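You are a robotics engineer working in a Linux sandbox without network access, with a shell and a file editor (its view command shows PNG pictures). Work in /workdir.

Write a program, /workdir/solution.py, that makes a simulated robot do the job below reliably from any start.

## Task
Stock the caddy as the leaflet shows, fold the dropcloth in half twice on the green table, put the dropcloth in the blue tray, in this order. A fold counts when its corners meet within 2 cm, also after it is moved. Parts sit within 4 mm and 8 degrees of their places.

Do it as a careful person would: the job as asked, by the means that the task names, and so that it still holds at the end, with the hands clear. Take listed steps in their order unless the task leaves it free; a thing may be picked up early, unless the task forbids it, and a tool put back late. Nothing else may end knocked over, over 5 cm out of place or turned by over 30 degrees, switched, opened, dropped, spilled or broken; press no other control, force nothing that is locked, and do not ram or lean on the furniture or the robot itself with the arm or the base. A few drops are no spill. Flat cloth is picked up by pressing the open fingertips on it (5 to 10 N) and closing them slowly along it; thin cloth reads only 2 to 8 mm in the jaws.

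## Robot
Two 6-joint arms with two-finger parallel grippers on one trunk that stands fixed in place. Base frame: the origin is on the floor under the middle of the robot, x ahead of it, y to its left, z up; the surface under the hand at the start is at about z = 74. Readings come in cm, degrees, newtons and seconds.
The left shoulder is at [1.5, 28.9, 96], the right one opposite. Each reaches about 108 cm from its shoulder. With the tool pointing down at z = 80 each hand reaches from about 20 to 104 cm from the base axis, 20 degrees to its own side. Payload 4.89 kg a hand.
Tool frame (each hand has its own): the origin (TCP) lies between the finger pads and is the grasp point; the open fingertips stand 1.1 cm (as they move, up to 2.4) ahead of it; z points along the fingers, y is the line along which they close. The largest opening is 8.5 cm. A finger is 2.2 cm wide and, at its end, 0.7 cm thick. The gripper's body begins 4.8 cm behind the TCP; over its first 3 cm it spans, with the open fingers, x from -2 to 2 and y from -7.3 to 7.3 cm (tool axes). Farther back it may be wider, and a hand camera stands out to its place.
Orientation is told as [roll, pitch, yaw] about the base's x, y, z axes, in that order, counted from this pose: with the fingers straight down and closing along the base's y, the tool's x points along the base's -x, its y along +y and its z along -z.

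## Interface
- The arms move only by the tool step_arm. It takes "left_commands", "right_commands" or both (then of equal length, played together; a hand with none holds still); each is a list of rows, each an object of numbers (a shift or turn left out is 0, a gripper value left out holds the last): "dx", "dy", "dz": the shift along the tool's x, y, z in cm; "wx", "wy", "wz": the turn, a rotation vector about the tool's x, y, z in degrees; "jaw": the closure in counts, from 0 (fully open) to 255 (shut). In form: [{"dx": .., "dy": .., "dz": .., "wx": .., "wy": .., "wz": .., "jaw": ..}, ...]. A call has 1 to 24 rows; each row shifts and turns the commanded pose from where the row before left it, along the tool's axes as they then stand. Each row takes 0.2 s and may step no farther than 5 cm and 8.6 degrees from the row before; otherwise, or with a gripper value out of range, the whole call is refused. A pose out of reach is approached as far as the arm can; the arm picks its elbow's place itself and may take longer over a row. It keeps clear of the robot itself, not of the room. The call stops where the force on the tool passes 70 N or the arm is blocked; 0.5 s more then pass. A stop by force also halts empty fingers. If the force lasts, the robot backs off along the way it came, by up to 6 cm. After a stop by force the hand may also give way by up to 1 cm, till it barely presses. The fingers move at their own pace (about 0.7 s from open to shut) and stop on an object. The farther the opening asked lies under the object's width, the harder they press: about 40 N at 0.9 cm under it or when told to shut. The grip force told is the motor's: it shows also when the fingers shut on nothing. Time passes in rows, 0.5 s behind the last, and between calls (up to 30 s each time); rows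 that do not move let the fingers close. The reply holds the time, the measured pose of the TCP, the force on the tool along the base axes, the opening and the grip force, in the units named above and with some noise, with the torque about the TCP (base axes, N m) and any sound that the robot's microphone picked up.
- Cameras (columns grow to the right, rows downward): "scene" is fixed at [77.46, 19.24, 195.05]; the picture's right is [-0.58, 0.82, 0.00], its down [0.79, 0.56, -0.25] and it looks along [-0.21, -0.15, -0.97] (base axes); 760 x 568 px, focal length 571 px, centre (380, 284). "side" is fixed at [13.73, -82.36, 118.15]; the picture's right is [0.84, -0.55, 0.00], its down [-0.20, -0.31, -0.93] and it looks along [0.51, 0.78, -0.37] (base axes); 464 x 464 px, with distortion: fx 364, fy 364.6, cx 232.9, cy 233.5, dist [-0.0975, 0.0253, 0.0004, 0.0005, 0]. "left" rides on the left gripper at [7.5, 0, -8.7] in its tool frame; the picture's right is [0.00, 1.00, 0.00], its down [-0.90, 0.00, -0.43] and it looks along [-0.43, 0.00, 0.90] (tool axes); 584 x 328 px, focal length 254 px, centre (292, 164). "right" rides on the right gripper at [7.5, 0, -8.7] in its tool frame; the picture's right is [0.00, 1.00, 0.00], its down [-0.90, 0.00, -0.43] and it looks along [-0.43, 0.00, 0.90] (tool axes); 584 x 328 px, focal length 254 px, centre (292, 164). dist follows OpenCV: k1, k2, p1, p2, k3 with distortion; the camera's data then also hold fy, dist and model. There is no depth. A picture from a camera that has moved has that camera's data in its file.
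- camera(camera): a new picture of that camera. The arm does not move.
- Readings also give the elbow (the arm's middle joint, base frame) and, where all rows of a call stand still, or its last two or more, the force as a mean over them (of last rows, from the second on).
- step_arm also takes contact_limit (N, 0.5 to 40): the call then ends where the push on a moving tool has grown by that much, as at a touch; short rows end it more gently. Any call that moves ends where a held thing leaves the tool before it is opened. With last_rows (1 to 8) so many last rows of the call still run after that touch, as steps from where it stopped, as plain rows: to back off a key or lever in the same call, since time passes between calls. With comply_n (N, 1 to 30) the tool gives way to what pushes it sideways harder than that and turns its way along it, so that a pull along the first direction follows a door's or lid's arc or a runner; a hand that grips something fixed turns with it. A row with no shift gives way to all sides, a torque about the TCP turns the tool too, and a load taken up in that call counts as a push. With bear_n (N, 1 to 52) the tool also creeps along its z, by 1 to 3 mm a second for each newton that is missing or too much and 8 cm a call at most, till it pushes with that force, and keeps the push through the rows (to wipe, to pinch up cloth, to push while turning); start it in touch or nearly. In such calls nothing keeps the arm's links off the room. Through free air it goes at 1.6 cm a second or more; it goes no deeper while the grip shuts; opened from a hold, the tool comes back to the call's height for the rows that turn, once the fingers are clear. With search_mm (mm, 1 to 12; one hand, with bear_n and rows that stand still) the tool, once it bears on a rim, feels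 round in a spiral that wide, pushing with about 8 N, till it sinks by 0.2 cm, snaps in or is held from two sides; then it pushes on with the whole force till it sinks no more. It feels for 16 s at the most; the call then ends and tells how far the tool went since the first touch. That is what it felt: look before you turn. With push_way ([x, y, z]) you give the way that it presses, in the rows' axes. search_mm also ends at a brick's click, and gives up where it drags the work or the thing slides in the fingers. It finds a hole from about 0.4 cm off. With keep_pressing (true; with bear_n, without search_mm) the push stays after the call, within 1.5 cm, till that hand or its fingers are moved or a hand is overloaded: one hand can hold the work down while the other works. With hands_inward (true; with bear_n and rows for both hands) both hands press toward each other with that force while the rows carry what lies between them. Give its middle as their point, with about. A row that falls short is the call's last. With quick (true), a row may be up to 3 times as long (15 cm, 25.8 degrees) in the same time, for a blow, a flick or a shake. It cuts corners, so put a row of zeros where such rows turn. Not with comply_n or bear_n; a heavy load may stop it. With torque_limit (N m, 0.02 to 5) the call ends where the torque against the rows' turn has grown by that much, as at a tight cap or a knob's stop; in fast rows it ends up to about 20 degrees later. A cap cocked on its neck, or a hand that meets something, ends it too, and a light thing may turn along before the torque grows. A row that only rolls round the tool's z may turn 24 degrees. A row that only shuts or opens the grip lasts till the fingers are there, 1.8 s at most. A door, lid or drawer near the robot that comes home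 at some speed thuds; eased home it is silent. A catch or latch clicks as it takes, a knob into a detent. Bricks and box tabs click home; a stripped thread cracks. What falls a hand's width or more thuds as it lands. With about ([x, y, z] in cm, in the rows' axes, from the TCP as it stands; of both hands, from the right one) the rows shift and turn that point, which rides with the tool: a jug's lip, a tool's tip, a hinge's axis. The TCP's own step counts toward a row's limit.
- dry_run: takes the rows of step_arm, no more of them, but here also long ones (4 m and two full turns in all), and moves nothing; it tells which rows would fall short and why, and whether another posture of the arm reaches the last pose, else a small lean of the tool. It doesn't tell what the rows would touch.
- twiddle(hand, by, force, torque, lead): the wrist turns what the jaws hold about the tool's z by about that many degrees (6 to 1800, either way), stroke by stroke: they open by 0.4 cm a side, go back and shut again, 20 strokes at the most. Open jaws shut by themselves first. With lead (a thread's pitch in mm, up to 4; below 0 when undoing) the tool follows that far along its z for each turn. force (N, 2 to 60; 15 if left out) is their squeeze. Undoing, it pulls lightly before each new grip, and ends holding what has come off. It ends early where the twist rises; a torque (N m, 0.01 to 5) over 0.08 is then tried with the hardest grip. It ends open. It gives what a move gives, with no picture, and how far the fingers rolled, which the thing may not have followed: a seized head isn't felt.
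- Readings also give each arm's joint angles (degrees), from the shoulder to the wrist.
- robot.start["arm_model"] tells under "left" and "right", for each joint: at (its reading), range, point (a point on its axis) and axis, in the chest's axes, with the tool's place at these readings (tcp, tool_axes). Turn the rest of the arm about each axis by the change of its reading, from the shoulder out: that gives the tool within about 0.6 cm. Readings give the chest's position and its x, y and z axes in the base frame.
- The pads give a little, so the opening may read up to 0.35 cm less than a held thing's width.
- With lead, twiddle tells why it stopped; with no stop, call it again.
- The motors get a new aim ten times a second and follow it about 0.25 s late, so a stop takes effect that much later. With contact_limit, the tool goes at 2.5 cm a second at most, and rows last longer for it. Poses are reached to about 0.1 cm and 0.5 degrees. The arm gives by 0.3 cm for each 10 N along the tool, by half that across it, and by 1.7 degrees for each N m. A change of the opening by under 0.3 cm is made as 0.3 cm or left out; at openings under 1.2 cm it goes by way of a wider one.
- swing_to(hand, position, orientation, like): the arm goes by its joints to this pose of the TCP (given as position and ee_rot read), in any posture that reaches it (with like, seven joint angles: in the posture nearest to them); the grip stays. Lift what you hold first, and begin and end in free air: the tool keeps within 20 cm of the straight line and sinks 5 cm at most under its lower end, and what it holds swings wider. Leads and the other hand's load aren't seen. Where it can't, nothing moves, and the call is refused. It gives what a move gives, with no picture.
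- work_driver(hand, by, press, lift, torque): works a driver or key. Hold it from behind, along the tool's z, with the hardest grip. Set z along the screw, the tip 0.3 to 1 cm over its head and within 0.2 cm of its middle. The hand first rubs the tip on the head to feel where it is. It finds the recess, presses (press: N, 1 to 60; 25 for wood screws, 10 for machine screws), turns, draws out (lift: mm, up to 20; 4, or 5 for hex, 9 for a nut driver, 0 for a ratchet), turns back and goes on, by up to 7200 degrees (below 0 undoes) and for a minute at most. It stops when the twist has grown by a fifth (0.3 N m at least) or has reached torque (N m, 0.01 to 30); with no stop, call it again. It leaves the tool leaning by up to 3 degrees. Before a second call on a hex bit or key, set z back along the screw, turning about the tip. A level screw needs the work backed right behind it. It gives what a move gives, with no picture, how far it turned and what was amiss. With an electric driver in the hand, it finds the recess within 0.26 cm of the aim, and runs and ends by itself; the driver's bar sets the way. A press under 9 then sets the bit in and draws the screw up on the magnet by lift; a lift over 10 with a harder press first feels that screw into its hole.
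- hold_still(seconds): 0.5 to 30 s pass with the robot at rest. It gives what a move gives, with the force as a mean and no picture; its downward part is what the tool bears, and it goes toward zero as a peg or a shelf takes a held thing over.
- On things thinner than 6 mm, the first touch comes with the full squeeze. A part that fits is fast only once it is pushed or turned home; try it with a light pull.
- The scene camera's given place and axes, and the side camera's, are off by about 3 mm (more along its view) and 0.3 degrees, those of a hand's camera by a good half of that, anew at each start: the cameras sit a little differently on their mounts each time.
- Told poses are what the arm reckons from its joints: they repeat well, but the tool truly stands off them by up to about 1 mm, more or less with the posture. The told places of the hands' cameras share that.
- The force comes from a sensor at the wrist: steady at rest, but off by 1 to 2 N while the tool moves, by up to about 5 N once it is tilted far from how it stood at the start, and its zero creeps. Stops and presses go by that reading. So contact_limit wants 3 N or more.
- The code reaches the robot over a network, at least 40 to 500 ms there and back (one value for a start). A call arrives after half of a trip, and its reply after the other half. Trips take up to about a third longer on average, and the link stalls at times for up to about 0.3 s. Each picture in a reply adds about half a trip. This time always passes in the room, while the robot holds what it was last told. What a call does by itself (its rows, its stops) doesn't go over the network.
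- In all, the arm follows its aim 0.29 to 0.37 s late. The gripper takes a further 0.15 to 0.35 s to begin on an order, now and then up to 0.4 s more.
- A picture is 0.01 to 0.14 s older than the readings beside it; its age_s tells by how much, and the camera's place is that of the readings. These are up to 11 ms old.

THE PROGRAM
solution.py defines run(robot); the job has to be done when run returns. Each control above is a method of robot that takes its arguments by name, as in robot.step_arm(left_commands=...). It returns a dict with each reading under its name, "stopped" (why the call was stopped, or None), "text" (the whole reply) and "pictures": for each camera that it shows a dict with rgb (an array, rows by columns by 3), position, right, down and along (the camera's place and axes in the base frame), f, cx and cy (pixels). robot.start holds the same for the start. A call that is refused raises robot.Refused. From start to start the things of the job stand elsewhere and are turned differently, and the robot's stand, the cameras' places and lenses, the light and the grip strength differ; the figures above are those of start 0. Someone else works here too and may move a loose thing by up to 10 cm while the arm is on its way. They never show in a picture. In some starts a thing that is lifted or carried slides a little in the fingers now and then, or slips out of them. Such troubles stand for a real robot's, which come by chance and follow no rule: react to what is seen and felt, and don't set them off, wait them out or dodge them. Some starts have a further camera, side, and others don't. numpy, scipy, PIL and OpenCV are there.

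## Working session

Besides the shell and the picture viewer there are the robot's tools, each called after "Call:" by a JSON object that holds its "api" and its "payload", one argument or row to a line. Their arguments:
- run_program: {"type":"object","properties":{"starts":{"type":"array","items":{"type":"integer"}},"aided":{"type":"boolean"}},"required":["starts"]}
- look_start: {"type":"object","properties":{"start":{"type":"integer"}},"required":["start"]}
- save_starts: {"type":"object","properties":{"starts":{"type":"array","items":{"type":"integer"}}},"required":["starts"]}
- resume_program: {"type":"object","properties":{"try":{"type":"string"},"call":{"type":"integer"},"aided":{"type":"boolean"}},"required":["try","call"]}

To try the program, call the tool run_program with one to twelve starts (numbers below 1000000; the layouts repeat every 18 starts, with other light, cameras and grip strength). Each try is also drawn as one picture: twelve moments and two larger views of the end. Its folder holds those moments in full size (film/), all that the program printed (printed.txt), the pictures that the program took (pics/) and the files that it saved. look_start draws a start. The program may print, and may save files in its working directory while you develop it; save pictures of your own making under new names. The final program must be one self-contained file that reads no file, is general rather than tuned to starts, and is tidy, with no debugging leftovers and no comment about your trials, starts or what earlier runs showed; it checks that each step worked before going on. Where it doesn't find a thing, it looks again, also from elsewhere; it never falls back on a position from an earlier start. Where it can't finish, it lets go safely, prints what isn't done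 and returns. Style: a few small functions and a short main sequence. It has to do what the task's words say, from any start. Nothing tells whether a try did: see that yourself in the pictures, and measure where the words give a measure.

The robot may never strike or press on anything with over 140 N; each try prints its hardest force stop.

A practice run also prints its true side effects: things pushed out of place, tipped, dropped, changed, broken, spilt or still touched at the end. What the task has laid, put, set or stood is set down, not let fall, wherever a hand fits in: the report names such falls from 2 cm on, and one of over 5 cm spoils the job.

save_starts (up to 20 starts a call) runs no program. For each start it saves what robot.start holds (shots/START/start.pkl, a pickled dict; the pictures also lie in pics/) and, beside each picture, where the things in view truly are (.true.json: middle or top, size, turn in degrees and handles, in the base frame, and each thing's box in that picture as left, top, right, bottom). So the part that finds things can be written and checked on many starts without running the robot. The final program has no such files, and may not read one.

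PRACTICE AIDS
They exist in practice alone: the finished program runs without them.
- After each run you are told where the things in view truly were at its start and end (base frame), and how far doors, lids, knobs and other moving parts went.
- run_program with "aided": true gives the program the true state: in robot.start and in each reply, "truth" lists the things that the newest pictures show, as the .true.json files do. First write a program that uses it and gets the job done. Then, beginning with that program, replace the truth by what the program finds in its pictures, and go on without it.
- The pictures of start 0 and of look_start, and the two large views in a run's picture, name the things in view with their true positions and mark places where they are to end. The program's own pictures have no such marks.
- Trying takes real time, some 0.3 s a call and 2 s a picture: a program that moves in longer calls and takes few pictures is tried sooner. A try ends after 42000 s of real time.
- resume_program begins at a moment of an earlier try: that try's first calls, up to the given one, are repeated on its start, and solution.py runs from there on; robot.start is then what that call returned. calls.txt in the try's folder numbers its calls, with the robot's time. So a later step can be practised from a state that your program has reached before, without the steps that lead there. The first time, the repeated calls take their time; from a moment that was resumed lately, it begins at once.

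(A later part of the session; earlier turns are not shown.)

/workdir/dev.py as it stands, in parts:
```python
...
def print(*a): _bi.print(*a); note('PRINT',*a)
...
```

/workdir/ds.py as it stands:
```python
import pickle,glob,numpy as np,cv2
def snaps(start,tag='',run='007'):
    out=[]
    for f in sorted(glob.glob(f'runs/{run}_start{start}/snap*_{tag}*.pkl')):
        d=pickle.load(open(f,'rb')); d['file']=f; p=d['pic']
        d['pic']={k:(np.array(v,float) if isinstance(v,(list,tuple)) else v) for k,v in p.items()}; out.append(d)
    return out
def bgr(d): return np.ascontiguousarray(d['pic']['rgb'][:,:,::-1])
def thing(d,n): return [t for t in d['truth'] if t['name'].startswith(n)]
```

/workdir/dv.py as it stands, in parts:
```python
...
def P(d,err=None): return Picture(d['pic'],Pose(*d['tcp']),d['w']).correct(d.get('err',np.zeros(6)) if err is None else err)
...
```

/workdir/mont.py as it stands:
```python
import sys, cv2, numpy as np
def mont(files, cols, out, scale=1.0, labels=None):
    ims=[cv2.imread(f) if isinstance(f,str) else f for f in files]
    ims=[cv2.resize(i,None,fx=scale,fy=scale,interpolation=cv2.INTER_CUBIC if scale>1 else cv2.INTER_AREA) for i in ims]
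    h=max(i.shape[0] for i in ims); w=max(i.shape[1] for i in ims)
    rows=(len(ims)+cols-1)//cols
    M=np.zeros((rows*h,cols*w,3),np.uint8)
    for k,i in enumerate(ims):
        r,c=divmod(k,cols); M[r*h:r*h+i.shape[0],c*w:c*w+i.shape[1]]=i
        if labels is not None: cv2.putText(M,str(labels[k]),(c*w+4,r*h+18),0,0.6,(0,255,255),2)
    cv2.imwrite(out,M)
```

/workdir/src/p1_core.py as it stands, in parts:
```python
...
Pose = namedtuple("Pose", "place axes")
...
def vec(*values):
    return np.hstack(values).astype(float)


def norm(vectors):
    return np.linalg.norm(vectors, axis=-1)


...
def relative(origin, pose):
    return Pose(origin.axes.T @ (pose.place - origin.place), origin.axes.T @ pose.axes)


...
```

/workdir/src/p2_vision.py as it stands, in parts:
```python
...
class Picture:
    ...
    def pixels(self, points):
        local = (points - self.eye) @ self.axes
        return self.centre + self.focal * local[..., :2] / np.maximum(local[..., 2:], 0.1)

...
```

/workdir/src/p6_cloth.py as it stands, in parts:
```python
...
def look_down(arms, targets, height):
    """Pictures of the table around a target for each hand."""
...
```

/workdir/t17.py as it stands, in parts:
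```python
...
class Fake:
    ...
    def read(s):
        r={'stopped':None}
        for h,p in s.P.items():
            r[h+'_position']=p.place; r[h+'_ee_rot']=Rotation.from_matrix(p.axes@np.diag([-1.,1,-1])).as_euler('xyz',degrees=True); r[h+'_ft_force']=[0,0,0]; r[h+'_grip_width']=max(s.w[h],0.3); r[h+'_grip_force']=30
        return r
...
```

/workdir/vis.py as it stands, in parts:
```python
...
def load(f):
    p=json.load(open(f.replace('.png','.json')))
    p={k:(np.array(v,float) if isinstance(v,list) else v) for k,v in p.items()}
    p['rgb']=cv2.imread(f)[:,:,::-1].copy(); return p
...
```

```bash
cd /workdir; cat src/p1_core.py; cat src/p5_sheet.py; cat dev.py; cat build.py; cat dv.py; cat t18.py
```

```text
"""Stock the paint caddy, fold the dropcloth twice and lay it in the blue tray.

Lengths are in cm, angles in degrees and forces in N. Places are in the base frame.
"""
from collections import namedtuple
from itertools import product

import cv2
import numpy as np
from scipy.spatial.transform import Rotation

LEFT, RIGHT = "left", "right"
TABLE = 74.0
CAMERA_MOUNT = np.array([7.5, 0.0, -8.8])


class Setback(Exception):
    """A step did not work out; it may be tried again."""


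class Unfinished(Exception):
    """A step of the job could not be done."""


# ---------------------------------------------------------------- geometry

Pose = namedtuple("Pose", "place axes")
Solid = namedtuple("Solid", "xy yaw half radius bottom top lean", defaults=[0])


def vec(*values):
    return np.hstack(values).astype(float)


def norm(vectors):
    return np.linalg.norm(vectors, axis=-1)


def unit(vectors):
    return vectors / np.maximum(norm(vectors), 1e-9)[..., None]


def wrap(angle, period=360):
    return (angle + period / 2) % period - period / 2


def heading(direction):
    return np.degrees(np.arctan2(direction[1], direction[0]))


def toward(angle):
    return vec(np.cos(np.radians(angle)), np.sin(np.radians(angle)))


def turn(rotation_vector):
    return Rotation.from_rotvec(rotation_vector, degrees=True).as_matrix()


def spin(yaw):
    return turn([0, 0, yaw])


def tool_axes(yaw=0, pitch=0, roll=0):
    """Axes of a tool that points down at zero angles."""
    return spin(yaw) @ turn([0, pitch, 0]) @ turn([roll, 0, 0]) @ np.diag([-1.0, 1.0, -1.0])


def turn_between(axes, other):
    return Rotation.from_matrix(axes.T @ other).as_rotvec(degrees=True)


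def compose(outer, inner):
    return Pose(outer.place + outer.axes @ inner.place, outer.axes @ inner.axes)


def relative(origin, pose):
    return Pose(origin.axes.T @ (pose.place - origin.place), origin.axes.T @ pose.axes)


def shifted(pose, shift):
    return Pose(pose.place + shift, pose.axes)


def at_height(pose, z):
    return Pose(vec(pose.place[:2], z), pose.axes)


def between(start, end, share):
    return Pose(start.place + (end.place - start.place) * share,
                start.axes @ turn(turn_between(start.axes, end.axes) * share))


def spread_out(pose, points):
    """Points given in a pose's own frame, in the base frame."""
    return pose.place + points @ pose.axes.T


def placed(points, xy, yaw, z=0.0):
    return points @ spin(yaw).T + vec(xy, z)


def gap(points, solids):
    """Distance from each point to the nearest upright rounded box, negative inside one."""
    nearest = np.full(points.shape[:-1], 99.0)
    for solid in solids:
        offset = points[..., :2] - solid.xy - (points[..., 2:] - solid.bottom) * (solid.lean, 0)
        beyond = np.abs(offset @ spin(solid.yaw)[:2, :2]) - solid.half
        side = norm(np.maximum(beyond, 0)) + np.minimum(beyond.max(-1), 0) - solid.radius
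        height = np.maximum(points[..., 2] - solid.top, solid.bottom - points[..., 2])
        nearest = np.minimum(nearest, np.maximum(side, height))
    return nearest


def ring(radius, z, x=0.0, y=0.0, count=48):
    """A level circle as edge pieces, each a point and its neighbour along the edge."""
    angle = np.linspace(0, 2 * np.pi, count, endpoint=False)[:, None] + [0, 0.01]
    return np.stack([x + radius * np.cos(angle), y + radius * np.sin(angle), z + 0 * angle], -1)


def line(start, end, spacing=0.4):
    """A straight edge as edge pieces."""
    start, end = vec(*start), vec(*end)
    count = max(2, round(norm(end - start) / spacing))
    share = np.linspace(0, 1, count + 2)[1:-1, None] + [0, 0.001]
    return start + share[..., None] * (end - start)


def frame(half_x, half_y, z, x=0.0, y=0.0):
    """A level rectangle as edge pieces."""
    corners = [(x + i * half_x, y + j * half_y, z) for i, j in ((1, 1), (-1, 1), (-1, -1), (1, -1))]
    return np.concatenate([line(corners[k - 1], corners[k]) for k in range(4)])


# ---------------------------------------------------------------- the gripper's shape

def fingertip(width):
    """How far the fingertips stand ahead of the TCP at this opening."""
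    return float(np.interp(width, [0, 1.8, 3.1, 4.5, 5.8, 7.2, 8.5], [2.47, 2.47, 2.38, 2.24, 1.97, 1.6, 1.13]))


def finger_sections(width):
    """Corners of cross-sections through both fingers, in the tool frame."""
    tip, inner, knuckle = fingertip(width), width / 2, 6.3 + 0.14 * width
    sections = [(tip, 1.1, inner, inner + 0.75), (tip - 0.7, 1.1, inner, inner + 1.35),
                (tip - 2.2, 1.1, inner, inner + 1.35), (tip - 3.8, 1.1, inner, inner + 1.35),
                (tip - 4.7, 1.9, inner, inner + 3.1), (-4.8, 1.9, 0.7, (inner + 3.1 + knuckle) / 2),
                (-6.7, 1.9, 0, knuckle), (-9.6, 1.9, 0, knuckle)]
    return np.array([[[(x, side * y, z) for x in (-half, half) for y in (near, far)]
                      for z, half, near, far in sections] for side in (-1, 1)])


def hand_points(width):
    """Points on the outside of the gripper, its camera and the wrist, in the tool frame."""
    corners = finger_sections(width).reshape(-1, 4, 3)
    fingers = [(corners[:, i] + corners[:, j]) / 2 for i in range(4) for j in range(i, 4)]
    wrist = [ring(4.3, z, count=12)[:, 0] for z in (-8, -12, -16, -20, -25, -30)]
    camera = list(product((-5.3, 6, 8, 10), (-2.2, 0, 2.2), (-8, -12)))
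    return np.concatenate(fingers + wrist + [camera])


# ---------------------------------------------------------------- moving

def row_between(start, end):
    step = vec(relative(start, end).place, turn_between(start.axes, end.axes))
    return dict(zip(("dx", "dy", "dz", "wx", "wy", "wz"), step.tolist()))


def jaw_counts(width):
    return int(np.clip(round((8.52 - width) / 0.0334), 0, 255))


class Arms:
    """Both arms, with the poses they were last told and their latest readings."""

    def __init__(self, robot):
        self.robot, self.reading = robot, robot.start
        self.aim = {hand: self.pose(hand) for hand in (LEFT, RIGHT)}
        self.camera_error = {hand: np.zeros(6) for hand in (LEFT, RIGHT)}

    def pose(self, hand):
        return Pose(vec(*self.reading[hand + "_position"]), tool_axes(*self.reading[hand + "_ee_rot"][::-1]))

    def width(self, hand):
        return self.reading[hand + "_grip_width"]

    def squeeze(self, hand):
        return self.reading[hand + "_grip_force"]

    def force(self, hand):
        return vec(*self.reading[hand + "_ft_force"])

    def look(self, hand):
        data = self.robot.camera(camera=hand)["pictures"][hand]
        return Picture(data, self.pose(hand), self.width(hand)).correct(self.camera_error[hand])

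    def reaches(self, ways):
        """Whether the hands can pass through their lists of poses."""
        rows = {hand + "_commands": [row_between(*pair) for pair in zip([self.aim[hand]] + way, way)]
                for hand, way in ways.items()}
        try:
            return "short" not in self.robot.dry_run(**rows)["text"]
        except self.robot.Refused:
            return False

    def send(self, rows, **options):
        self.reading = self.robot.step_arm(**{hand + "_commands": rows[hand] for hand in rows}, **options)
        note(self.reading, rows, options)

    def follow(self, ways, step=4.5, width=None, **options):
        """Move the hands together through their lists of poses; tells whether they got to the end."""
        if not self.reaches(ways):
            raise Setback("a pose is out of reach")
        tracks = {hand: [self.aim[hand]] for hand in ways}
        for leg, stride in enumerate(np.broadcast_to(step, len(next(iter(ways.values()))))):
            ends = {hand: (tracks[hand][-1], way[leg]) for hand, way in ways.items()}
            count = 1 + int(max(max(norm(b.place - a.place) / stride, norm(turn_between(a.axes, b.axes)) / 8)
                                for a, b in ends.values()))
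            for hand in ways:
                tracks[hand] += [between(*ends[hand], (k + 1) / count) for k in range(count)]
        for first in range(1, len(next(iter(tracks.values()))), 24):
            pieces = {hand: [self.aim[hand]] + track[first:first + 24] for hand, track in tracks.items()}
            jaw = {} if width is None else {"jaw": jaw_counts(width)}
            self.send({hand: [row_between(*pair) | jaw for pair in zip(piece, piece[1:])]
                       for hand, piece in pieces.items()}, **options)
            if not all([self.arrived(hand, piece[-1]) for hand, piece in pieces.items()]):
                return False
        return True

    def arrived(self, hand, aim):
        """Bring the hand's aim up to date after a call, and tell whether the hand got there."""
        pose = self.pose(hand)
        miss = max(norm(pose.place - aim.place), norm(turn_between(pose.axes, aim.axes)) / 4)
        failed = bool(self.reading["stopped"]) or miss > 1.2
        self.aim[hand] = pose if failed or (miss > 0.2 and norm(self.force(hand)) < 2.5) else aim
        return not failed

    def go(self, ways, **options):
        """Like follow, for moves that nothing should stop."""
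        if not self.follow(ways, **options):
            raise Setback(self.reading["stopped"] or "a move fell short")

    def move(self, hand, *poses, **options):
        self.go({hand: list(poses)}, **options)

    def feel(self, hand, *poses, limit=6, step=0.45):
        """Move slowly and stop at a touch; tells whether the way was free."""
        return self.follow({hand: list(poses)}, step=step, contact_limit=limit)

    def grip(self, hands, width):
        self.send({hand: [{"jaw": jaw_counts(width)}] for hand in hands})

    def view(self, hand, eye, yaw=0, pitch=15, width=None):
        """A picture from eye, or from as near to it as the arm reaches."""
        for lean, back in ((0, 0), (12, 0), (24, 2), (24, 8), (36, 14)):
            axes = tool_axes(yaw, pitch - lean)
            pose = Pose(vec(*eye) - (back, 0, 0) - axes @ CAMERA_MOUNT, axes)
            if self.reaches({hand: [pose]}):
                self.move(hand, pose, width=width)
                break
        return self.look(hand)



# ---------------------------------------------------------------- seeing the cloth and the tray

CELL = 0.2
Tip = namedtuple("Tip", "xy inward quality")
Sheet = namedtuple("Sheet", "outline area middle tips whole")


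def corners_of(solid):
    half = solid.half + solid.radius
    return np.array([placed(vec(half * signs, z), solid.xy + ((z - solid.bottom) * solid.lean, 0), solid.yaw)
                     for signs in product((-1, 1), repeat=2) for z in (solid.bottom, solid.top)])


def warmth(picture, points):
    """How orange the picture is at these points, and how red."""
    colours = sample(cv2.GaussianBlur(picture.rgb, (0, 0), 0.8), picture.pixels(points))
    return tint(colours)[..., :2] @ (1, -0.5), colours[..., 0]


def cloth_evidence(picture, grid):
    """Positive where the picture shows cloth, negative where it shows something else, NaN where it shows nothing."""
    warm, red = warmth(picture, grid)
    seen = picture.shows(grid) & (red > 22)
    plain = seen & (red < 245) & (warm > -0.25)
    if plain.sum() < 500:
        return np.full(warm.shape, np.nan)
    limit = np.percentile(warm[plain], 12) + 0.19
    if (plain & (warm > limit)).sum() > 200:
        limit = np.median(warm[plain & (warm > limit)]) - 0.09
    return np.where(seen, np.where(red < 245, warm - limit, 0.1), np.nan)


def largest_patch(mask, grid):
    """The outline of the largest patch of a mask on a level grid, in even steps of CELL; None if there is none."""
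    disc = cv2.getStructuringElement(cv2.MORPH_ELLIPSE, (5, 5))
    mask = cv2.morphologyEx(mask.astype(np.uint8), cv2.MORPH_OPEN, np.ones((3, 3), np.uint8))
    contours = cv2.findContours(cv2.morphologyEx(mask, cv2.MORPH_CLOSE, disc), cv2.RETR_EXTERNAL, cv2.CHAIN_APPROX_NONE)[0]
    contour = max(contours, key=cv2.contourArea, default=None)
    if contour is None or cv2.contourArea(contour) * CELL ** 2 < 25:
        return None
    points = grid[contour[:, 0, 1], contour[:, 0, 0], :2]
    points = sum(np.roll(points, k, 0) for k in (-1, 0, 1)) / 3
    along = np.cumsum(norm(points - np.roll(points, 1, 0)))
    steps = np.arange(0, along[-1], CELL)
    return np.stack([np.interp(steps, along, values, period=along[-1]) for values in points.T], -1)


def find_tips(outline):
    """The points where an outline comes to a tip; the quality tells how much each is like a true corner."""
    def legs(length):
        return [(np.roll(outline, side * round(length / CELL), 0) - outline) @ (1, 1j) for side in (-1, 1)]

    def angles(length):
        ahead, behind = legs(length)
        return np.degrees(np.angle(behind / ahead)) % 360

    blunt = angles(1.6) + angles(3.5)
    likeness = np.mean([np.exp(-((angles(length) - 93) / 22) ** 2) for length in (1.6, 3.5, 7, 12)], axis=0)
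    halfway = np.degrees(np.angle(legs(5)[0])) + angles(5) / 2
    tips = []
    for index in np.argsort(blunt)[:(blunt < 290).sum()]:
        if all(norm(outline[index] - tip.xy) > 4 for tip in tips):
            tips.append(Tip(outline[index], toward(halfway[index]), likeness[index]))
    return tips


def see_cloth(pictures, bench):
    """The cloth's outline on the table, or None."""
    grid = level_grid(bench.corner + (33.5, 66), (33, 38), TABLE + 0.2, CELL)
    for picture in pictures:
        for solid in bench.furniture()[1:] + [bench.stocked_caddy()]:
            picture.hide(corners_of(solid._replace(radius=0.7)))
    evidence = np.fmin.reduce([cloth_evidence(picture, grid) for picture in pictures])
    outline = largest_patch(evidence > 0, grid)
    if outline is None:
        return None
    shape = cv2.moments(outline.astype(np.float32))
    unseen = cv2.dilate(np.isnan(evidence).astype(np.uint8), np.ones((5, 5), np.uint8))
    hidden = unseen[tuple(np.round((outline - grid[0, 0, :2]) / CELL).astype(int).T)].sum() * CELL
    return Sheet(outline, shape["m00"], vec(shape["m10"], shape["m01"]) / shape["m00"], find_tips(outline), hidden < 4)


def see_tray(pictures, bench):
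    """The outline of the blue tray's rim as far as it is seen, or None."""
    grid = level_grid(bench.corner + (35, 100), (40, 35), TABLE + 4, CELL)
    blue = [np.where(picture.shows(grid), warmth(picture, grid)[0], np.nan) for picture in pictures]
    return largest_patch(np.fmax.reduce(blue) < -0.3, grid)


def fit_rectangle(outline):
    """The corners, anticlockwise, of the four straight edges that best follow an outline, and its worst misfit."""
    corners = cv2.boxPoints(cv2.minAreaRect(outline.astype(np.float32))).astype(float)
    for _ in range(2):
        sides = np.roll(corners, -1, 0) - corners
        offsets = (outline[:, None] - corners) @ (1, 1j) / (unit(sides) @ (1, 1j))
        nearest, lines = np.abs(offsets.imag).argmin(1), []
        for k in range(4):
            points = outline[nearest == k].astype(np.float32)
            if len(points) < 10:
                return corners, 99.0
            dx, dy, x, y = cv2.fitLine(points, cv2.DIST_HUBER, 0.3, 0.01, 0.01)[:, 0]
            lines.append((-dy, dx, dy * x - dx * y))
        crossings = np.cross(np.roll(lines, 1, 0), lines)
        corners = crossings[:, :2] / crossings[:, 2:]
    return corners, max(np.abs(offsets.imag).min(1).max(), 0.7 * norm(outline[:, None] - corners).min(0).max())

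# dev hooks
import pickle as _pk, time as _tm, sys as _sys, builtins as _bi
np.set_printoptions(precision=2,suppress=True,linewidth=200)
_LOG=open('log.txt','w',buffering=1); _T0=_tm.time(); _N=[0]
def _f(x):
    if isinstance(x,(float,np.floating)): return f'{x:.2f}'
    if isinstance(x,(list,tuple)): return '('+' '.join(map(_f,x))+')'
    return str(x)
def _who():
    f=_sys._getframe(2); n=[]
    while f and len(n)<2:
        c=f.f_code.co_name
        if c not in('send','follow','go','move','feel','grip','look','view','_look','<listcomp>','rise'): n.append(c)
        f=f.f_back
    return n[0]
def note(*a):
    if isinstance(a[0],dict) and 'stopped' in a[0]:
        r=a[0]
        for h in a[1]: _bi.print('  >',_who(),h[0],len(a[1][h]),r[h+'_position'],r[h+'_ee_rot'],'F',r[h+'_ft_force'],'w',r[h+'_grip_width'],r[h+'_grip_force'],'t',r['time_s'],round(_tm.time()-_T0),(r['stopped'] or '')[:110],file=_LOG)
    else: _bi.print(*map(_f,a),file=_LOG)
def print(*a): _bi.print(*a); note('PRINT',*a)
def _look(self,hand):
    r=self.robot.camera(camera=hand); d=r['pictures'][hand]; _N[0]+=1; tag=_who(); self.truth=r.get('truth')
    _pk.dump(dict(pic=d,truth=r.get('truth'),tcp=tuple(self.pose(hand)),w=self.width(hand),tag=tag,hand=hand,err=self.camera_error[hand]),open(f'snap{_N[0]:03d}_{tag}.pkl','wb'))
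    note('  snap',_N[0],tag,hand[0])
    return Picture(d,self.pose(hand),self.width(hand)).correct(self.camera_error[hand])
Arms.look=_look
_reaches=Arms.reaches
def _r(self,ways):
    ok=_reaches(self,ways)
    if not ok: note('  unreachable',[(h[0],[p.place for p in w]) for h,w in ways.items()])
    return ok
Arms.reaches=_r
import sys,glob,re
src=''.join(open(f).read() for f in sorted(glob.glob('/workdir/src/p*.py')))
if 'final' in sys.argv: src=re.sub(r'^ *note\(.*\n','',src,flags=re.M)
else:
    src+=open('/workdir/dev.py').read()
    for f in sys.argv[1:]: src+='\n'+open(f).read()
open('/workdir/solution.py','w').write(src); compile(src,'s','exec'); print(src.count('\n'),'lines')
import glob
def note(*a): pass
for f in sorted(glob.glob('/workdir/src/p[1-8]*.py')): exec(compile(open(f).read(),f,'exec'))
from ds import *
from mont import mont
import time
np.set_printoptions(precision=2,suppress=True,linewidth=200)
def P(d,err=None): return Picture(d['pic'],Pose(*d['tcp']),d['w']).correct(d.get('err',np.zeros(6)) if err is None else err)
def draw(pic,edges,solids=(),gain=1,s=2,col=(0,0,255),im=None):
    if im is None: im=cv2.resize((np.clip(pic.rgb[:,:,::-1]*gain/255,0,1)**0.7*255).astype(np.uint8),None,fx=s,fy=s,interpolation=cv2.INTER_CUBIC)
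    for u,v in pic.pixels(edges[pic.shows(edges[:,0],solids),0]): cv2.circle(im,(int(u*s*16-8),int(v*s*16-8)),10,col,-1,cv2.LINE_AA,4)
    return im
def bench_at(cx,cy): return Bench(vec(cx,cy,0),vec(cx-13.4,cy-19.9),vec(cx+35.8,cy+3),[])
def show_sheet(pics,bench,sheet=None,c=None,half=(30,36),cell=0.15,marks=()):
    grid=level_grid(bench.corner+(30,62),half,TABLE+0.2,cell)
    acc=np.zeros(grid.shape); n=np.zeros(grid.shape[:2])
    for p in pics:
        s=p.shows(grid); acc+=p.colours(grid)*s[...,None]; n+=s
    im=np.ascontiguousarray((acc/np.maximum(n,1)[...,None]).astype(np.uint8)[:,:,::-1])
    px=lambda xy:tuple(int(v) for v in ((xy[:2]-grid[0,0,:2])/cell)[::-1])
    if sheet:
        for q in sheet.outline[::3]: cv2.circle(im,px(q),0,(0,0,255))
        for t in sheet.tips: cv2.line(im,px(t.xy),px(t.xy+3*t.inward),(255,0,0),1); cv2.putText(im,'%d'%(t.quality*100),px(t.xy-2*t.inward),0,0.4,(0,255,255))
        cv2.putText(im,'%d %s'%(sheet.area,sheet.whole),(4,14),0,0.45,(255,255,255))
    if c is not None:
        for k,q in enumerate(c): cv2.circle(im,px(vec(*q)),3,(255,0,255),1)
    for q in marks: cv2.circle(im,px(vec(*q)),6,(0,255,0),2)
    return im
exec(open('dv.py').read())
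import sys,re
LAY=pickle.load(open('layouts.pkl','rb'))
def states(s,run):
    b=bench_at(*LAY[s%18][0][:2]); out=[]; cur=[]
    log=open(f'runs/{run}_start{s}/log.txt').read().split('\n')
    files={int(re.search(r'snap(\d+)',f).group(1)):f for f in glob.glob(f'runs/{run}_start{s}/snap*.pkl')}
    for l in log:
        if l.startswith('  snap') and 'look_down' in l: cur.append(int(l.split()[1]))
        elif l.startswith('tray'): cur=[]
        elif l.startswith('sheet'): out.append([cur,[]]); cur=[]
        elif l.startswith('SPREAD') and out: out[-1][1]=[vec(*map(float,m.split())) for m in re.findall(r'\[([^\]]*)\]',l)]
    return b,[([pickle.load(open(files[k],'rb')) for k in ks],m) for ks,m in out]
if __name__=='__main__':
    rows=[]; n=6
    for s in map(int,sys.argv[2:]):
        b,St=states(s,sys.argv[1]); ims=[]
        for ds,marks in St[:n]:
            pics=[P(d) for d in ds]; sh=see_cloth(pics,b); c=[t for d in ds for t in thing(d,'dropcloth')]
            ims.append(show_sheet(pics,b,sh,c[0]['own_corners'] if c else None,half=(30,33),cell=0.22,marks=marks))
        ims+=[ims[0]*0]*(n-len(ims)); rows.append(np.hstack(ims))
    cv2.imwrite('v/a.png',np.vstack(rows))
```

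```bash
cd /workdir; grep -E "CLOTH|TAUT|^sheet|PINCH|SPREAD" runs/012_start24/log.txt | cut -c1-330 | tail -22; python3 - <<'E'
import pickle,json,glob
for f in sorted(glob.glob('shots/0/pics/*.true.json'))[:1]+sorted(glob.glob('shots/5/pics/*.true.json'))[:1]:
    T=json.load(open(f)); T=T if isinstance(T,list) else T.get('things',T)
    for t in T:
        if 'cloth' in t['name']: print(f,t)
E
```

```text
PINCH ((l 0.16 28.60) (r 0.27 13.90))
TAUT 35.15 0.20 0.27
sheet 857.65 True 2.56 (([44.63 27.77] 0.36) ([76.48 20.53] 0.83) ([ 47.36 -10.28] 0.83) ([44.71  4.38] 0.37) ([44.3  0.1] 0.11))
SPREAD [76.48 20.53] 0.83 [ 47.36 -10.28] 0.83 43.39 0
PINCH ((l 0.82 21.70) (r 0.66 20.50))
TAUT 35.76 0.27 0.66
sheet 1117.18 True 3.98 (([ 64.37 -12.03] 0.49) ([78.05 29.65] 0.84) ([44.76 17.48] 0.95) ([ 78.6  -13.16] 0.59) ([ 71.07 -13.5 ] 0.11))
SPREAD [78.05 29.65] 0.84 [44.76 17.48] 0.95 69.91 0
PINCH ((l 0.23 28.90) (r 0.23 28.90))
TAUT 29.59 0.23 0.23
sheet 1340.27 True 3.05 (([82.17 25.37] 0.97) ([81.67 -4.36] 0.93) ([41.94 24.42] 0.68) ([44.75 -8.25] 0.56) ([76.32 26.69] 0.25) ([50.75 -8.3 ] 0.01))
SPREAD [82.17 25.37] 0.97 [41.94 24.42] 0.68 88.66 0
PINCH ((l 0.43 7.20) (r 0.27 28.80))
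TAUT 32.60 0.43 0.23
sheet 1382.75 True 3.36 (([78.45 -9.8 ] 0.69) ([ 45.81 -10.75] 0.24) ([72.43 30.55] 0.44) ([44.55 25.48] 0.09))
SPREAD [72.43 30.55] 0.44 [78.45 -9.8 ] 0.69 -8.49 0
PINCH ((l 0.31 28.30) (r 0.23 29.00))
TAUT 33.01 0.31 0.23
sheet 1404.28 True 3.05 (([75.82 29.86] 0.76) ([53.3 33.9] 0.74) ([ 78.63 -10.84] 0.49) ([ 46.77 -12.55] 0.75) ([70.43 29.48] 0.12) ([81.1 -1.7] 0.00))
SPREAD [75.82 29.86] 0.76 [ 78.63 -10.84] 0.49 -3.95 0
PINCH ((l 0.47 5.30) (r 0.35 4.40))
TAUT 34.05 0.39 0.35
shots/0/pics/000_left.true.json {'name': 'dropcloth', 'centre': [63.3, 17.6, 76.4], 'corners': [[54.9, 12.2, 77.3], [62.1, 4.3, 76.0], [74.4, 24.1, 74.6], [63.3, 31.5, 74.1]], 'top_z': 82.6, 'own_corners': [[59.6, 22.4, 74.1], [62.1, 4.3, 76.0], [65.2, 19.8, 81.4], [68.7, 32.1, 74.1]], 'lies_open': 0.18, 'box': [242, 102, 432, 229]}
shots/5/pics/000_left.true.json {'name': 'dropcloth', 'centre': [51.5, 9.8, 76.6], 'corners': [[43.6, 21.0, 75.5], [49.0, -1.1, 75.3], [58.4, -1.3, 76.8], [54.3, 22.0, 75.9]], 'top_z': 82.7, 'own_corners': [[45.7, 11.3, 74.1], [58.4, -1.3, 76.8], [50.4, 14.7, 81.8], [47.2, 24.0, 74.1]], 'lies_open': 0.17, 'box': [220, 5, 388, 118]}
```

```bash
cd /workdir; grep -c CLOTH runs/012_*/log.txt; python3 - <<'E'
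exec(open('dv.py').read())
import re
for s in range(18,30):
    rows=[]
    for f in sorted(glob.glob(f'runs/012_start{s}/snap*look_down.pkl')):
        d=pickle.load(open(f,'rb'))
        for t in d['truth'] or []:
            if 'cloth' in t['name']:
                c=np.array(t['own_corners']); rows.append((t['lies_open'],t['top_z'],norm(c-np.roll(c,-1,0)),norm(c[:2]-c[2:]),[k for k in t if k not in('name','centre','corners','own_corners','lies_open','top_z','box')]))
    rows.sort(key=lambda r:-r[0])
    print(s,len(rows),rows[0] if rows else None)
E
```

```text
runs/012_start18/log.txt:0
runs/012_start19/log.txt:18
runs/012_start20/log.txt:8
runs/012_start21/log.txt:16
runs/012_start22/log.txt:18
runs/012_start23/log.txt:7
runs/012_start24/log.txt:0
runs/012_start25/log.txt:0
runs/012_start26/log.txt:16
runs/012_start27/log.txt:11
runs/012_start28/log.txt:18
runs/012_start29/log.txt:18
18 0 None
19 23 (0.78, 78.3, array([39.26, 32.64, 30.85, 24.02]), array([40.21, 48.94]), [])
20 21 (0.32, 79.9, array([33.05, 13.88, 29.07, 10.77]), array([19.53, 42.85]), [])
21 53 (0.77, 76.2, array([42.27, 25.52, 33.26, 34.35]), array([59.83, 32.26]), [])
22 15 (0.5, 79.2, array([35.2 , 13.8 , 29.41, 33.3 ]), array([25.49, 42.7 ]), [])
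23 15 (0.54, 77.9, array([46.16, 16.13, 23.34, 26.98]), array([36.66, 39.08]), [])
24 0 None
25 0 None
26 19 (0.84, 76.3, array([35.59, 30.1 , 35.46, 34.89]), array([47.16, 48.88]), [])
27 19 (0.59, 78.1, array([40.19, 15.22, 28.67, 29.39]), array([30.86, 43.86]), [])
28 29 (0.88, 77.9, array([47.66, 27.28, 39.29, 32.41]), array([49.11, 55.56]), [])
29 19 (0.77, 77.3, array([34.14, 30.56, 47.17, 29.79]), array([49.04, 51.34]), [])
```

```bash
cd /workdir
cat > t19.py <<'E'
exec(open('dv.py').read())
import sys,re
run,s=sys.argv[1:3]; tags=sys.argv[3].split(','); lo,hi=map(int,sys.argv[4:6])
ims=[]
for f in sorted(glob.glob(f'runs/{run}_start{s}/snap*.pkl')):
    d=pickle.load(open(f,'rb')); n=int(re.search(r'snap(\d+)',f).group(1))
    if d['tag'] in tags and lo<=n<=hi:
        im=np.ascontiguousarray(d['pic']['rgb'][:,:,::-1]); p=P(d)
        im=cv2.resize(im[90:328,172:412],None,fx=1.5,fy=1.5,interpolation=cv2.INTER_CUBIC)
        for t in thing(d,'dropcloth'):
            for q in t['own_corners']:
                r=relative(Pose(*d['tcp']),Pose(vec(*q),np.eye(3))).place
                if norm(r)<12:
                    u,v=p.pixels(np.array([q]))[0]; cv2.circle(im,(int((u-172)*1.5),int((v-90)*1.5)),5,(255,0,255),1); cv2.putText(im,'%.1f %.1f %.1f'%tuple(r),(4,34),0,0.5,(0,255,255))
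        cv2.putText(im,'%d %s %s w%.2f'%(n,d['tag'],d['hand'][0],d['w']),(4,14),0,0.5,(255,255,255)); ims.append(im)
n=4
while len(ims)%n: ims.append(ims[0]*0)
cv2.imwrite('v/a.png',np.vstack([np.hstack(ims[i:i+n]) for i in range(0,len(ims),n)]))
E
ls runs/012_start26/ | tr '\n' ' '; python3 t19.py 012 26 take_hold,spread 18 45
```

```text
calls.txt film film.png log.txt pics printed.txt snap001_clear_parts.pkl snap002_clear_parts.pkl snap003_clear_parts.pkl snap004_clear_parts.pkl snap005_look_down.pkl snap006_look_down.pkl snap007_look_down.pkl snap008_take_hold.pkl snap009_take_hold.pkl snap010_spread.pkl snap011_spread.pkl snap012_look_down.pkl snap013_look_down.pkl snap014_take_hold.pkl snap015_take_hold.pkl snap016_spread.pkl snap017_spread.pkl snap018_look_down.pkl snap019_look_down.pkl snap020_take_hold.pkl snap021_take_hold.pkl snap022_spread.pkl snap023_spread.pkl snap024_look_down.pkl snap025_look_down.pkl snap026_look_down.pkl snap027_look_down.pkl snap028_take_hold.pkl snap029_take_hold.pkl snap030_spread.pkl snap031_spread.pkl snap032_look_down.pkl snap033_look_down.pkl snap034_look_down.pkl snap035_look_down.pkl snap036_look_down.pkl snap037_look_down.pkl snap038_look_down.pkl snap039_look_down.pkl snap040_take_hold.pkl snap041_take_hold.pkl snap042_spread.pkl snap043_spread.pkl solution.py 
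```

View /workdir/v/a.png

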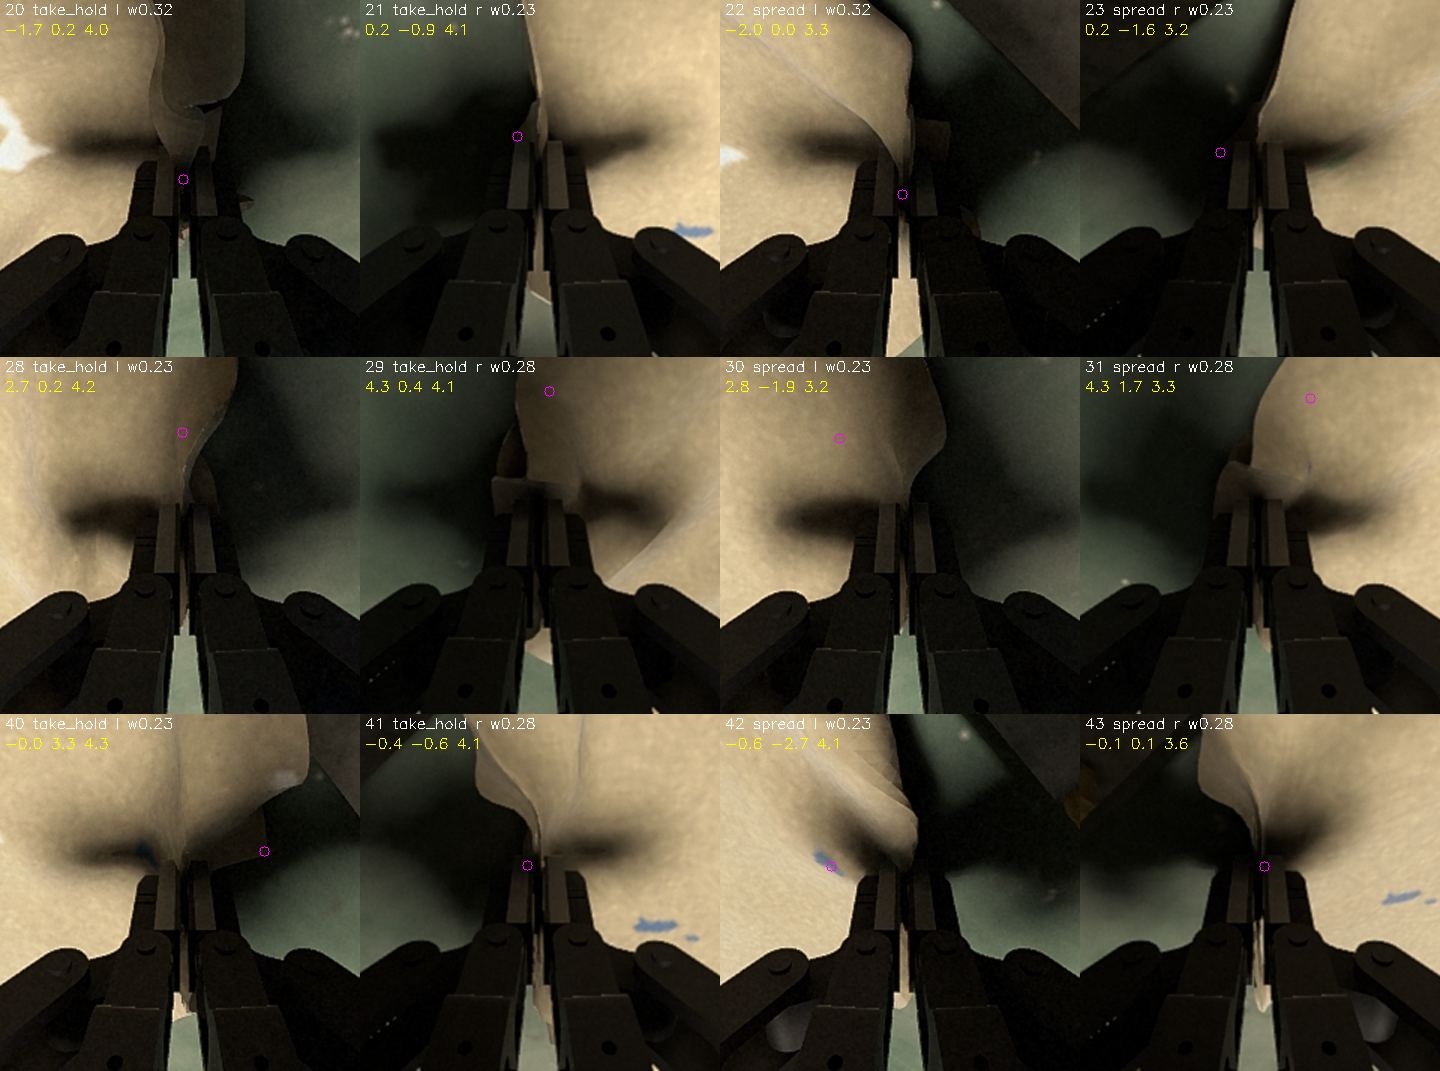

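```bash
cd /workdir; for s in 20 21 22 23 27 28 29; do echo == $s; grep -nE "^  > .* [0-9]+ [a-zA-Z].*$" runs/012_start$s/log.txt | grep -vE "spread .*(touch|contact)" | cut -c1-250 | head -6; grep PRINT runs/012_start$s/log.txt | cut -c1-150 | head -5; done; python3 - <<'E'
exec(open('dv.py').read())
for s in (18,24,25):
    for f in sorted(glob.glob(f'runs/012_start{s}/snap*look_down.pkl'))[1:4]:
        d=pickle.load(open(f,'rb')); print(s,[t['name'] for t in d['truth'] or []])
E
which gcc g++ cc clang; python3 -c "import numba" ; python3 -c "import mujoco"
```

```text
== 20
55:  > spread l 24 [61.12, 36.25, 118.52] [-0.2, -0.1, -12.6] F [-0.4, -3.3, -0.5] w 0.27 26.5 t 88.9 563 stopped in row 14 (left hand): the force on the tool changed by as much as was asked; the commanded pose now l
56:  > spread r 24 [61.17, 0.98, 118.43] [0.5, -0.2, 23.7] F [0.2, 3.2, -0.3] w 0.27 26.5 t 88.9 563 stopped in row 14 (left hand): the force on the tool changed by as much as was asked; the commanded pose now l
89:  > take_hold l 6 [62.09, 38.25, 79.18] [1.5, 0.4, -11.3] F [-0.9, -1.5, 3.2] w 5.19 0.0 t 108.0 687 stopped in row 6 (left hand): the force on the tool passed its limit at 82 N (the readings are from after the 
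90:  > take_hold r 6 [68.6, 8.18, 78.18] [0.0, -0.1, 71.0] F [0.1, -0.5, -0.8] w 5.01 0.0 t 108.0 687 stopped in row 6 (left hand): the force on the tool passed its limit at 82 N (the readings are from after the 
115:  > take_hold l 3 [62.33, 33.87, 78.46] [-0.1, 0.1, 12.8] F [-0.5, -0.2, 0.4] w 0.0 21.7 t 132.7 838 stopped in row 3 (left hand): the held thing left the tool; the commanded pose is now the measured one
116:  > take_hold r 3 [65.29, 9.19, 78.32] [0.2, 0.1, 72.9] F [-0.2, -0.1, 0.2] w 0.33 27.0 t 132.7 838 stopped in row 3 (left hand): the held thing left the tool; the commanded pose is now the measured one
PRINT spreading the cloth: no way to do it is in reach
PRINT spreading the cloth: stopped in row 6 (left hand): the force on the tool passed its limit at 82 N (the readings are from after the stop); the co
PRINT spreading the cloth: stopped in row 3 (left hand): the held thing left the tool; the commanded pose is now the measured one
PRINT spreading the cloth: a move fell short
== 21
61:  > spread l 24 [64.21, 22.91, 118.44] [-0.2, 0.4, 39.3] F [-0.5, -2.6, -0.4] w 0.23 29.5 t 98.4 573 stopped in row 9 (right hand): the force on the tool changed by as much as was asked; the commanded pose now l
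62:  > spread r 24 [64.24, -10.97, 118.31] [0.5, 0.3, 17.8] F [0.2, 3.0, 0.1] w 0.23 29.4 t 98.4 573 stopped in row 9 (right hand): the force on the tool changed by as much as was asked; the commanded pose now l
114:  > spread l 24 [30.0, 22.88, 118.38] [-0.3, -0.1, 5.8] F [0.2, -1.7, -0.1] w 0.28 28.3 t 137.8 898 stopped in row 7 (left hand): the force on the tool changed by as much as was asked; the commanded pose now li
115:  > spread r 24 [30.0, -11.08, 118.56] [0.2, -0.1, 38.5] F [0.3, 2.5, 0.5] w 0.07 28.8 t 137.8 898 stopped in row 7 (left hand): the force on the tool changed by as much as was asked; the commanded pose now li
241:  > take_hold l 15 [34.74, 13.02, 76.68] [0.6, -0.1, 49.1] F [-1.4, -0.9, 5.3] w 1.29 0.2 t 225.7 1429 stopped in row 11 (right hand): the force on the tool passed its limit at 82 N (the readings are from after th
242:  > take_hold r 15 [32.37, -15.34, 76.6] [-0.1, 0.0, -45.0] F [1.1, 1.4, 1.6] w 1.4 0.1 t 225.7 1429 stopped in row 11 (right hand): the force on the tool passed its limit at 82 N (the readings are from after th
PRINT spreading the cloth: the fingers did not get hold of the cloth
PRINT spreading the cloth: the fingers did not get hold of the cloth
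PRINT spreading the cloth: stopped in row 18 (left hand): the force on the tool passed its limit at 70 N (the readings are from after the stop); the c
== 22
49:  > spread l 24 [63.99, 29.2, 118.45] [-0.2, 0.1, 7.5] F [-0.2, -2.4, -0.5] w 0.24 33.5 t 85.6 592 stopped in row 10 (right hand): the force on the tool changed by as much as was asked; the commanded pose now 
50:  > spread r 24 [64.08, -2.37, 118.38] [0.3, 0.0, -2.2] F [0.6, 2.5, -0.2] w 0.35 32.9 t 85.6 592 stopped in row 10 (right hand): the force on the tool changed by as much as was asked; the commanded pose now 
88:  > spread l 24 [30.1, 30.81, 118.48] [-0.2, -0.1, -18.5] F [0.9, -2.5, -0.7] w 0.2 32.9 t 128.3 1054 stopped in row 17 (left hand): the force on the tool changed by as much as was asked; the commanded pose now l
89:  > spread r 24 [30.19, -4.14, 118.34] [0.7, -0.3, 23.9] F [0.1, 2.7, -0.2] w 0.73 24.8 t 128.3 1054 stopped in row 17 (left hand): the force on the tool changed by as much as was asked; the commanded pose now l
113:  > take_hold l 18 [37.88, 18.91, 76.6] [0.1, 0.2, 73.6] F [0.6, -0.5, 1.6] w 0.24 32.7 t 154.9 1325 stopped in row 16 (left hand): the force on the tool passed its limit at 84 N (the readings are from after the
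114:  > take_hold r 18 [62.44, -2.45, 77.13] [0.2, -0.4, -16.3] F [-0.3, 0.0, 3.5] w 0.53 21.7 t 154.9 1325 stopped in row 16 (left hand): the force on the tool passed its limit at 84 N (the readings are from after the
== 23
43:  > spread l 24 [30.02, 20.47, 118.39] [-0.2, 0.0, 45.8] F [-0.1, -3.3, -0.4] w 0.32 3.7 t 59.0 415 stopped in row 9 (left hand): the force on the tool changed by as much as was asked; the commanded pose now li
44:  > spread r 24 [30.14, -13.37, 118.59] [0.2, -0.2, 14.1] F [0.4, 3.3, -0.1] w 0.36 6.7 t 59.0 415 stopped in row 9 (left hand): the force on the tool changed by as much as was asked; the commanded pose now li
78:  > spread l 24 [64.14, 23.4, 118.45] [0.0, 0.1, 33.9] F [-0.5, -1.2, -0.2] w 0.0 27.8 t 91.2 758 stopped in row 18 (left hand): the held thing left the tool; the commanded pose is now the measured one
79:  > spread r 24 [64.08, -16.52, 118.39] [0.1, 0.1, -74.8] F [0.1, 0.3, 0.0] w 0.6 26.9 t 91.2 758 stopped in row 18 (left hand): the held thing left the tool; the commanded pose is now the measured one
111:  > take_hold l 11 [70.65, -14.51, 92.45] [-1.1, -2.2, -41.7] F [0.1, 0.6, -2.7] w 4.99 0.2 t 114.2 889 stopped in row 11 (right hand): the force on the tool passed its limit at 103 N (the readings are from after t
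112:  > take_hold r 11 [63.54, -23.71, 91.95] [-2.4, 4.5, -54.3] F [-0.2, -0.9, -1.4] w 4.99 0.0 t 114.2 889 stopped in row 11 (right hand): the force on the tool passed its limit at 103 N (the readings are from after t
PRINT spreading the cloth: the cloth slipped out of the fingers
PRINT spreading the cloth: stopped in row 11 (right hand): the force on the tool passed its limit at 103 N (the readings are from after the stop) (han
== 27
49:  > spread l 24 [73.96, 20.64, 118.43] [0.0, 0.0, -1.7] F [0.1, -2.3, -0.4] w 0.35 34.1 t 89.3 555 stopped in row 12 (right hand): the force on the tool changed by as much as was asked; the commanded pose now 
50:  > spread r 24 [74.02, -14.94, 118.43] [0.2, -0.4, 25.1] F [0.4, 3.2, 0.1] w 0.19 34.0 t 89.3 555 stopped in row 12 (right hand): the force on the tool changed by as much as was asked; the commanded pose now 
108:  > spread l 24 [74.25, 21.17, 118.38] [0.2, -0.2, 8.3] F [-0.7, -2.0, 0.1] w 0.32 33.8 t 153.7 1147 stopped in row 14 (left hand): the force on the tool changed by as much as was asked; the commanded pose now l
109:  > spread r 24 [74.06, -15.78, 118.5] [-0.2, -0.2, -48.9] F [0.1, 2.2, 0.1] w 0.26 34.0 t 153.7 1147 stopped in row 14 (left hand): the force on the tool changed by as much as was asked; the commanded pose now l
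143:  > spread l 24 [40.14, 16.82, 118.53] [0.4, 0.1, -24.7] F [0.3, 0.7, -0.5] w 0.26 34.2 t 194.5 1539 stopped in row 15 (left hand): the force on the tool changed by as much as was asked; the commanded pose now l
144:  > spread r 24 [40.06, -11.33, 118.43] [0.2, 0.0, 43.4] F [0.4, -0.1, 0.2] w 0.0 26.9 t 194.5 1539 stopped in row 15 (left hand): the force on the tool changed by as much as was asked; the commanded pose now l
PRINT spreading the cloth: the fingers did not get hold of the cloth
PRINT spreading the cloth: the cloth slipped out of the fingers
== 28
86:  > spread l 24 [78.51, 21.16, 118.54] [-10.2, -10.8, 43.2] F [0.5, -4.1, 0.7] w 0.76 22.8 t 182.0 800 stopped in row 14 (left hand): the force on the tool changed by as much as was asked; the commanded pose now l
87:  > spread r 24 [78.45, -14.16, 118.74] [-2.3, -14.7, 11.6] F [-0.8, 2.9, -1.8] w 0.24 34.7 t 182.0 800 stopped in row 14 (left hand): the force on the tool changed by as much as was asked; the commanded pose now l
121:  > spread l 24 [45.14, 22.72, 118.37] [-0.2, -0.3, -39.4] F [-0.5, -2.9, 0.4] w 0.2 34.8 t 217.8 1170 stopped in row 13 (left hand): the force on the tool changed by as much as was asked; the commanded pose now l
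122:  > spread r 24 [45.13, -15.65, 118.5] [0.3, -0.2, 63.7] F [-0.4, 2.5, -0.2] w 0.24 34.6 t 217.8 1170 stopped in row 13 (left hand): the force on the tool changed by as much as was asked; the commanded pose now l
182:  > spread l 24 [45.19, 20.18, 118.49] [-0.4, 0.0, -44.1] F [-0.3, -3.0, -0.1] w 0.24 34.9 t 268.0 1551 stopped in row 7 (right hand): the force on the tool changed by as much as was asked; the commanded pose now l
183:  > spread r 24 [45.24, -13.05, 118.61] [0.1, 0.3, 66.8] F [0.2, 2.5, 0.4] w 0.24 34.7 t 268.0 1551 stopped in row 7 (right hand): the force on the tool changed by as much as was asked; the commanded pose now l
PRINT spreading the cloth: stopped in row 21 (left hand): the force on the tool passed its limit at 70 N (the readings are from after the stop); the c
PRINT spreading the cloth: stopped in row 18 (left hand): the held thing left the tool; the commanded pose is now the measured one
== 29
55:  > spread l 24 [69.3, 26.34, 118.46] [-0.2, 0.2, -17.7] F [-0.3, -2.9, -0.3] w 0.28 5.9 t 118.4 640 stopped in row 13 (right hand): the force on the tool changed by as much as was asked; the commanded pose now 
56:  > spread r 24 [69.05, -9.53, 118.58] [0.2, 0.1, 25.9] F [0.9, 2.8, -0.3] w 0.25 35.9 t 118.4 640 stopped in row 13 (right hand): the force on the tool changed by as much as was asked; the commanded pose now 
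90:  > spread l 24 [69.18, 31.17, 118.4] [0.0, 0.5, 50.5] F [-0.5, -3.2, -0.3] w 0.68 21.6 t 162.3 1115 stopped in row 24 (left hand): the force on the tool changed by as much as was asked; the commanded pose now l
91:  > spread r 24 [69.16, -14.02, 118.47] [0.4, 0.2, -16.7] F [0.0, 3.4, 0.6] w 0.25 35.6 t 162.3 1115 stopped in row 24 (left hand): the force on the tool changed by as much as was asked; the commanded pose now l
125:  > spread l 24 [35.14, 18.97, 118.6] [0.0, 0.2, -9.3] F [-0.1, -1.4, 0.1] w 0.43 35.9 t 205.2 1507 stopped in row 9 (right hand): the force on the tool changed by as much as was asked; the commanded pose now l
126:  > spread r 24 [35.2, -2.2, 118.53] [0.4, 0.0, 42.1] F [0.0, 2.1, -0.5] w 0.19 35.4 t 205.2 1507 stopped in row 9 (right hand): the force on the tool changed by as much as was asked; the commanded pose now l
18 []
18 []
18 []
24 []
24 []
24 []
25 []
25 []
25 []which: no gcc in (/usr/local/sbin:/usr/local/bin:/usr/sbin:/usr/bin:/sbin:/bin)
which: no g++ in (/usr/local/sbin:/usr/local/bin:/usr/sbin:/usr/bin:/sbin:/bin)
which: no cc in (/usr/local/sbin:/usr/local/bin:/usr/sbin:/usr/bin:/sbin:/bin)
which: no clang in (/usr/local/sbin:/usr/local/bin:/usr/sbin:/usr/bin:/sbin:/bin)
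Traceback (most recent call last):
  File "<string>", line 1, in <module>
    import numba
ModuleNotFoundError: No module named 'numba'
```

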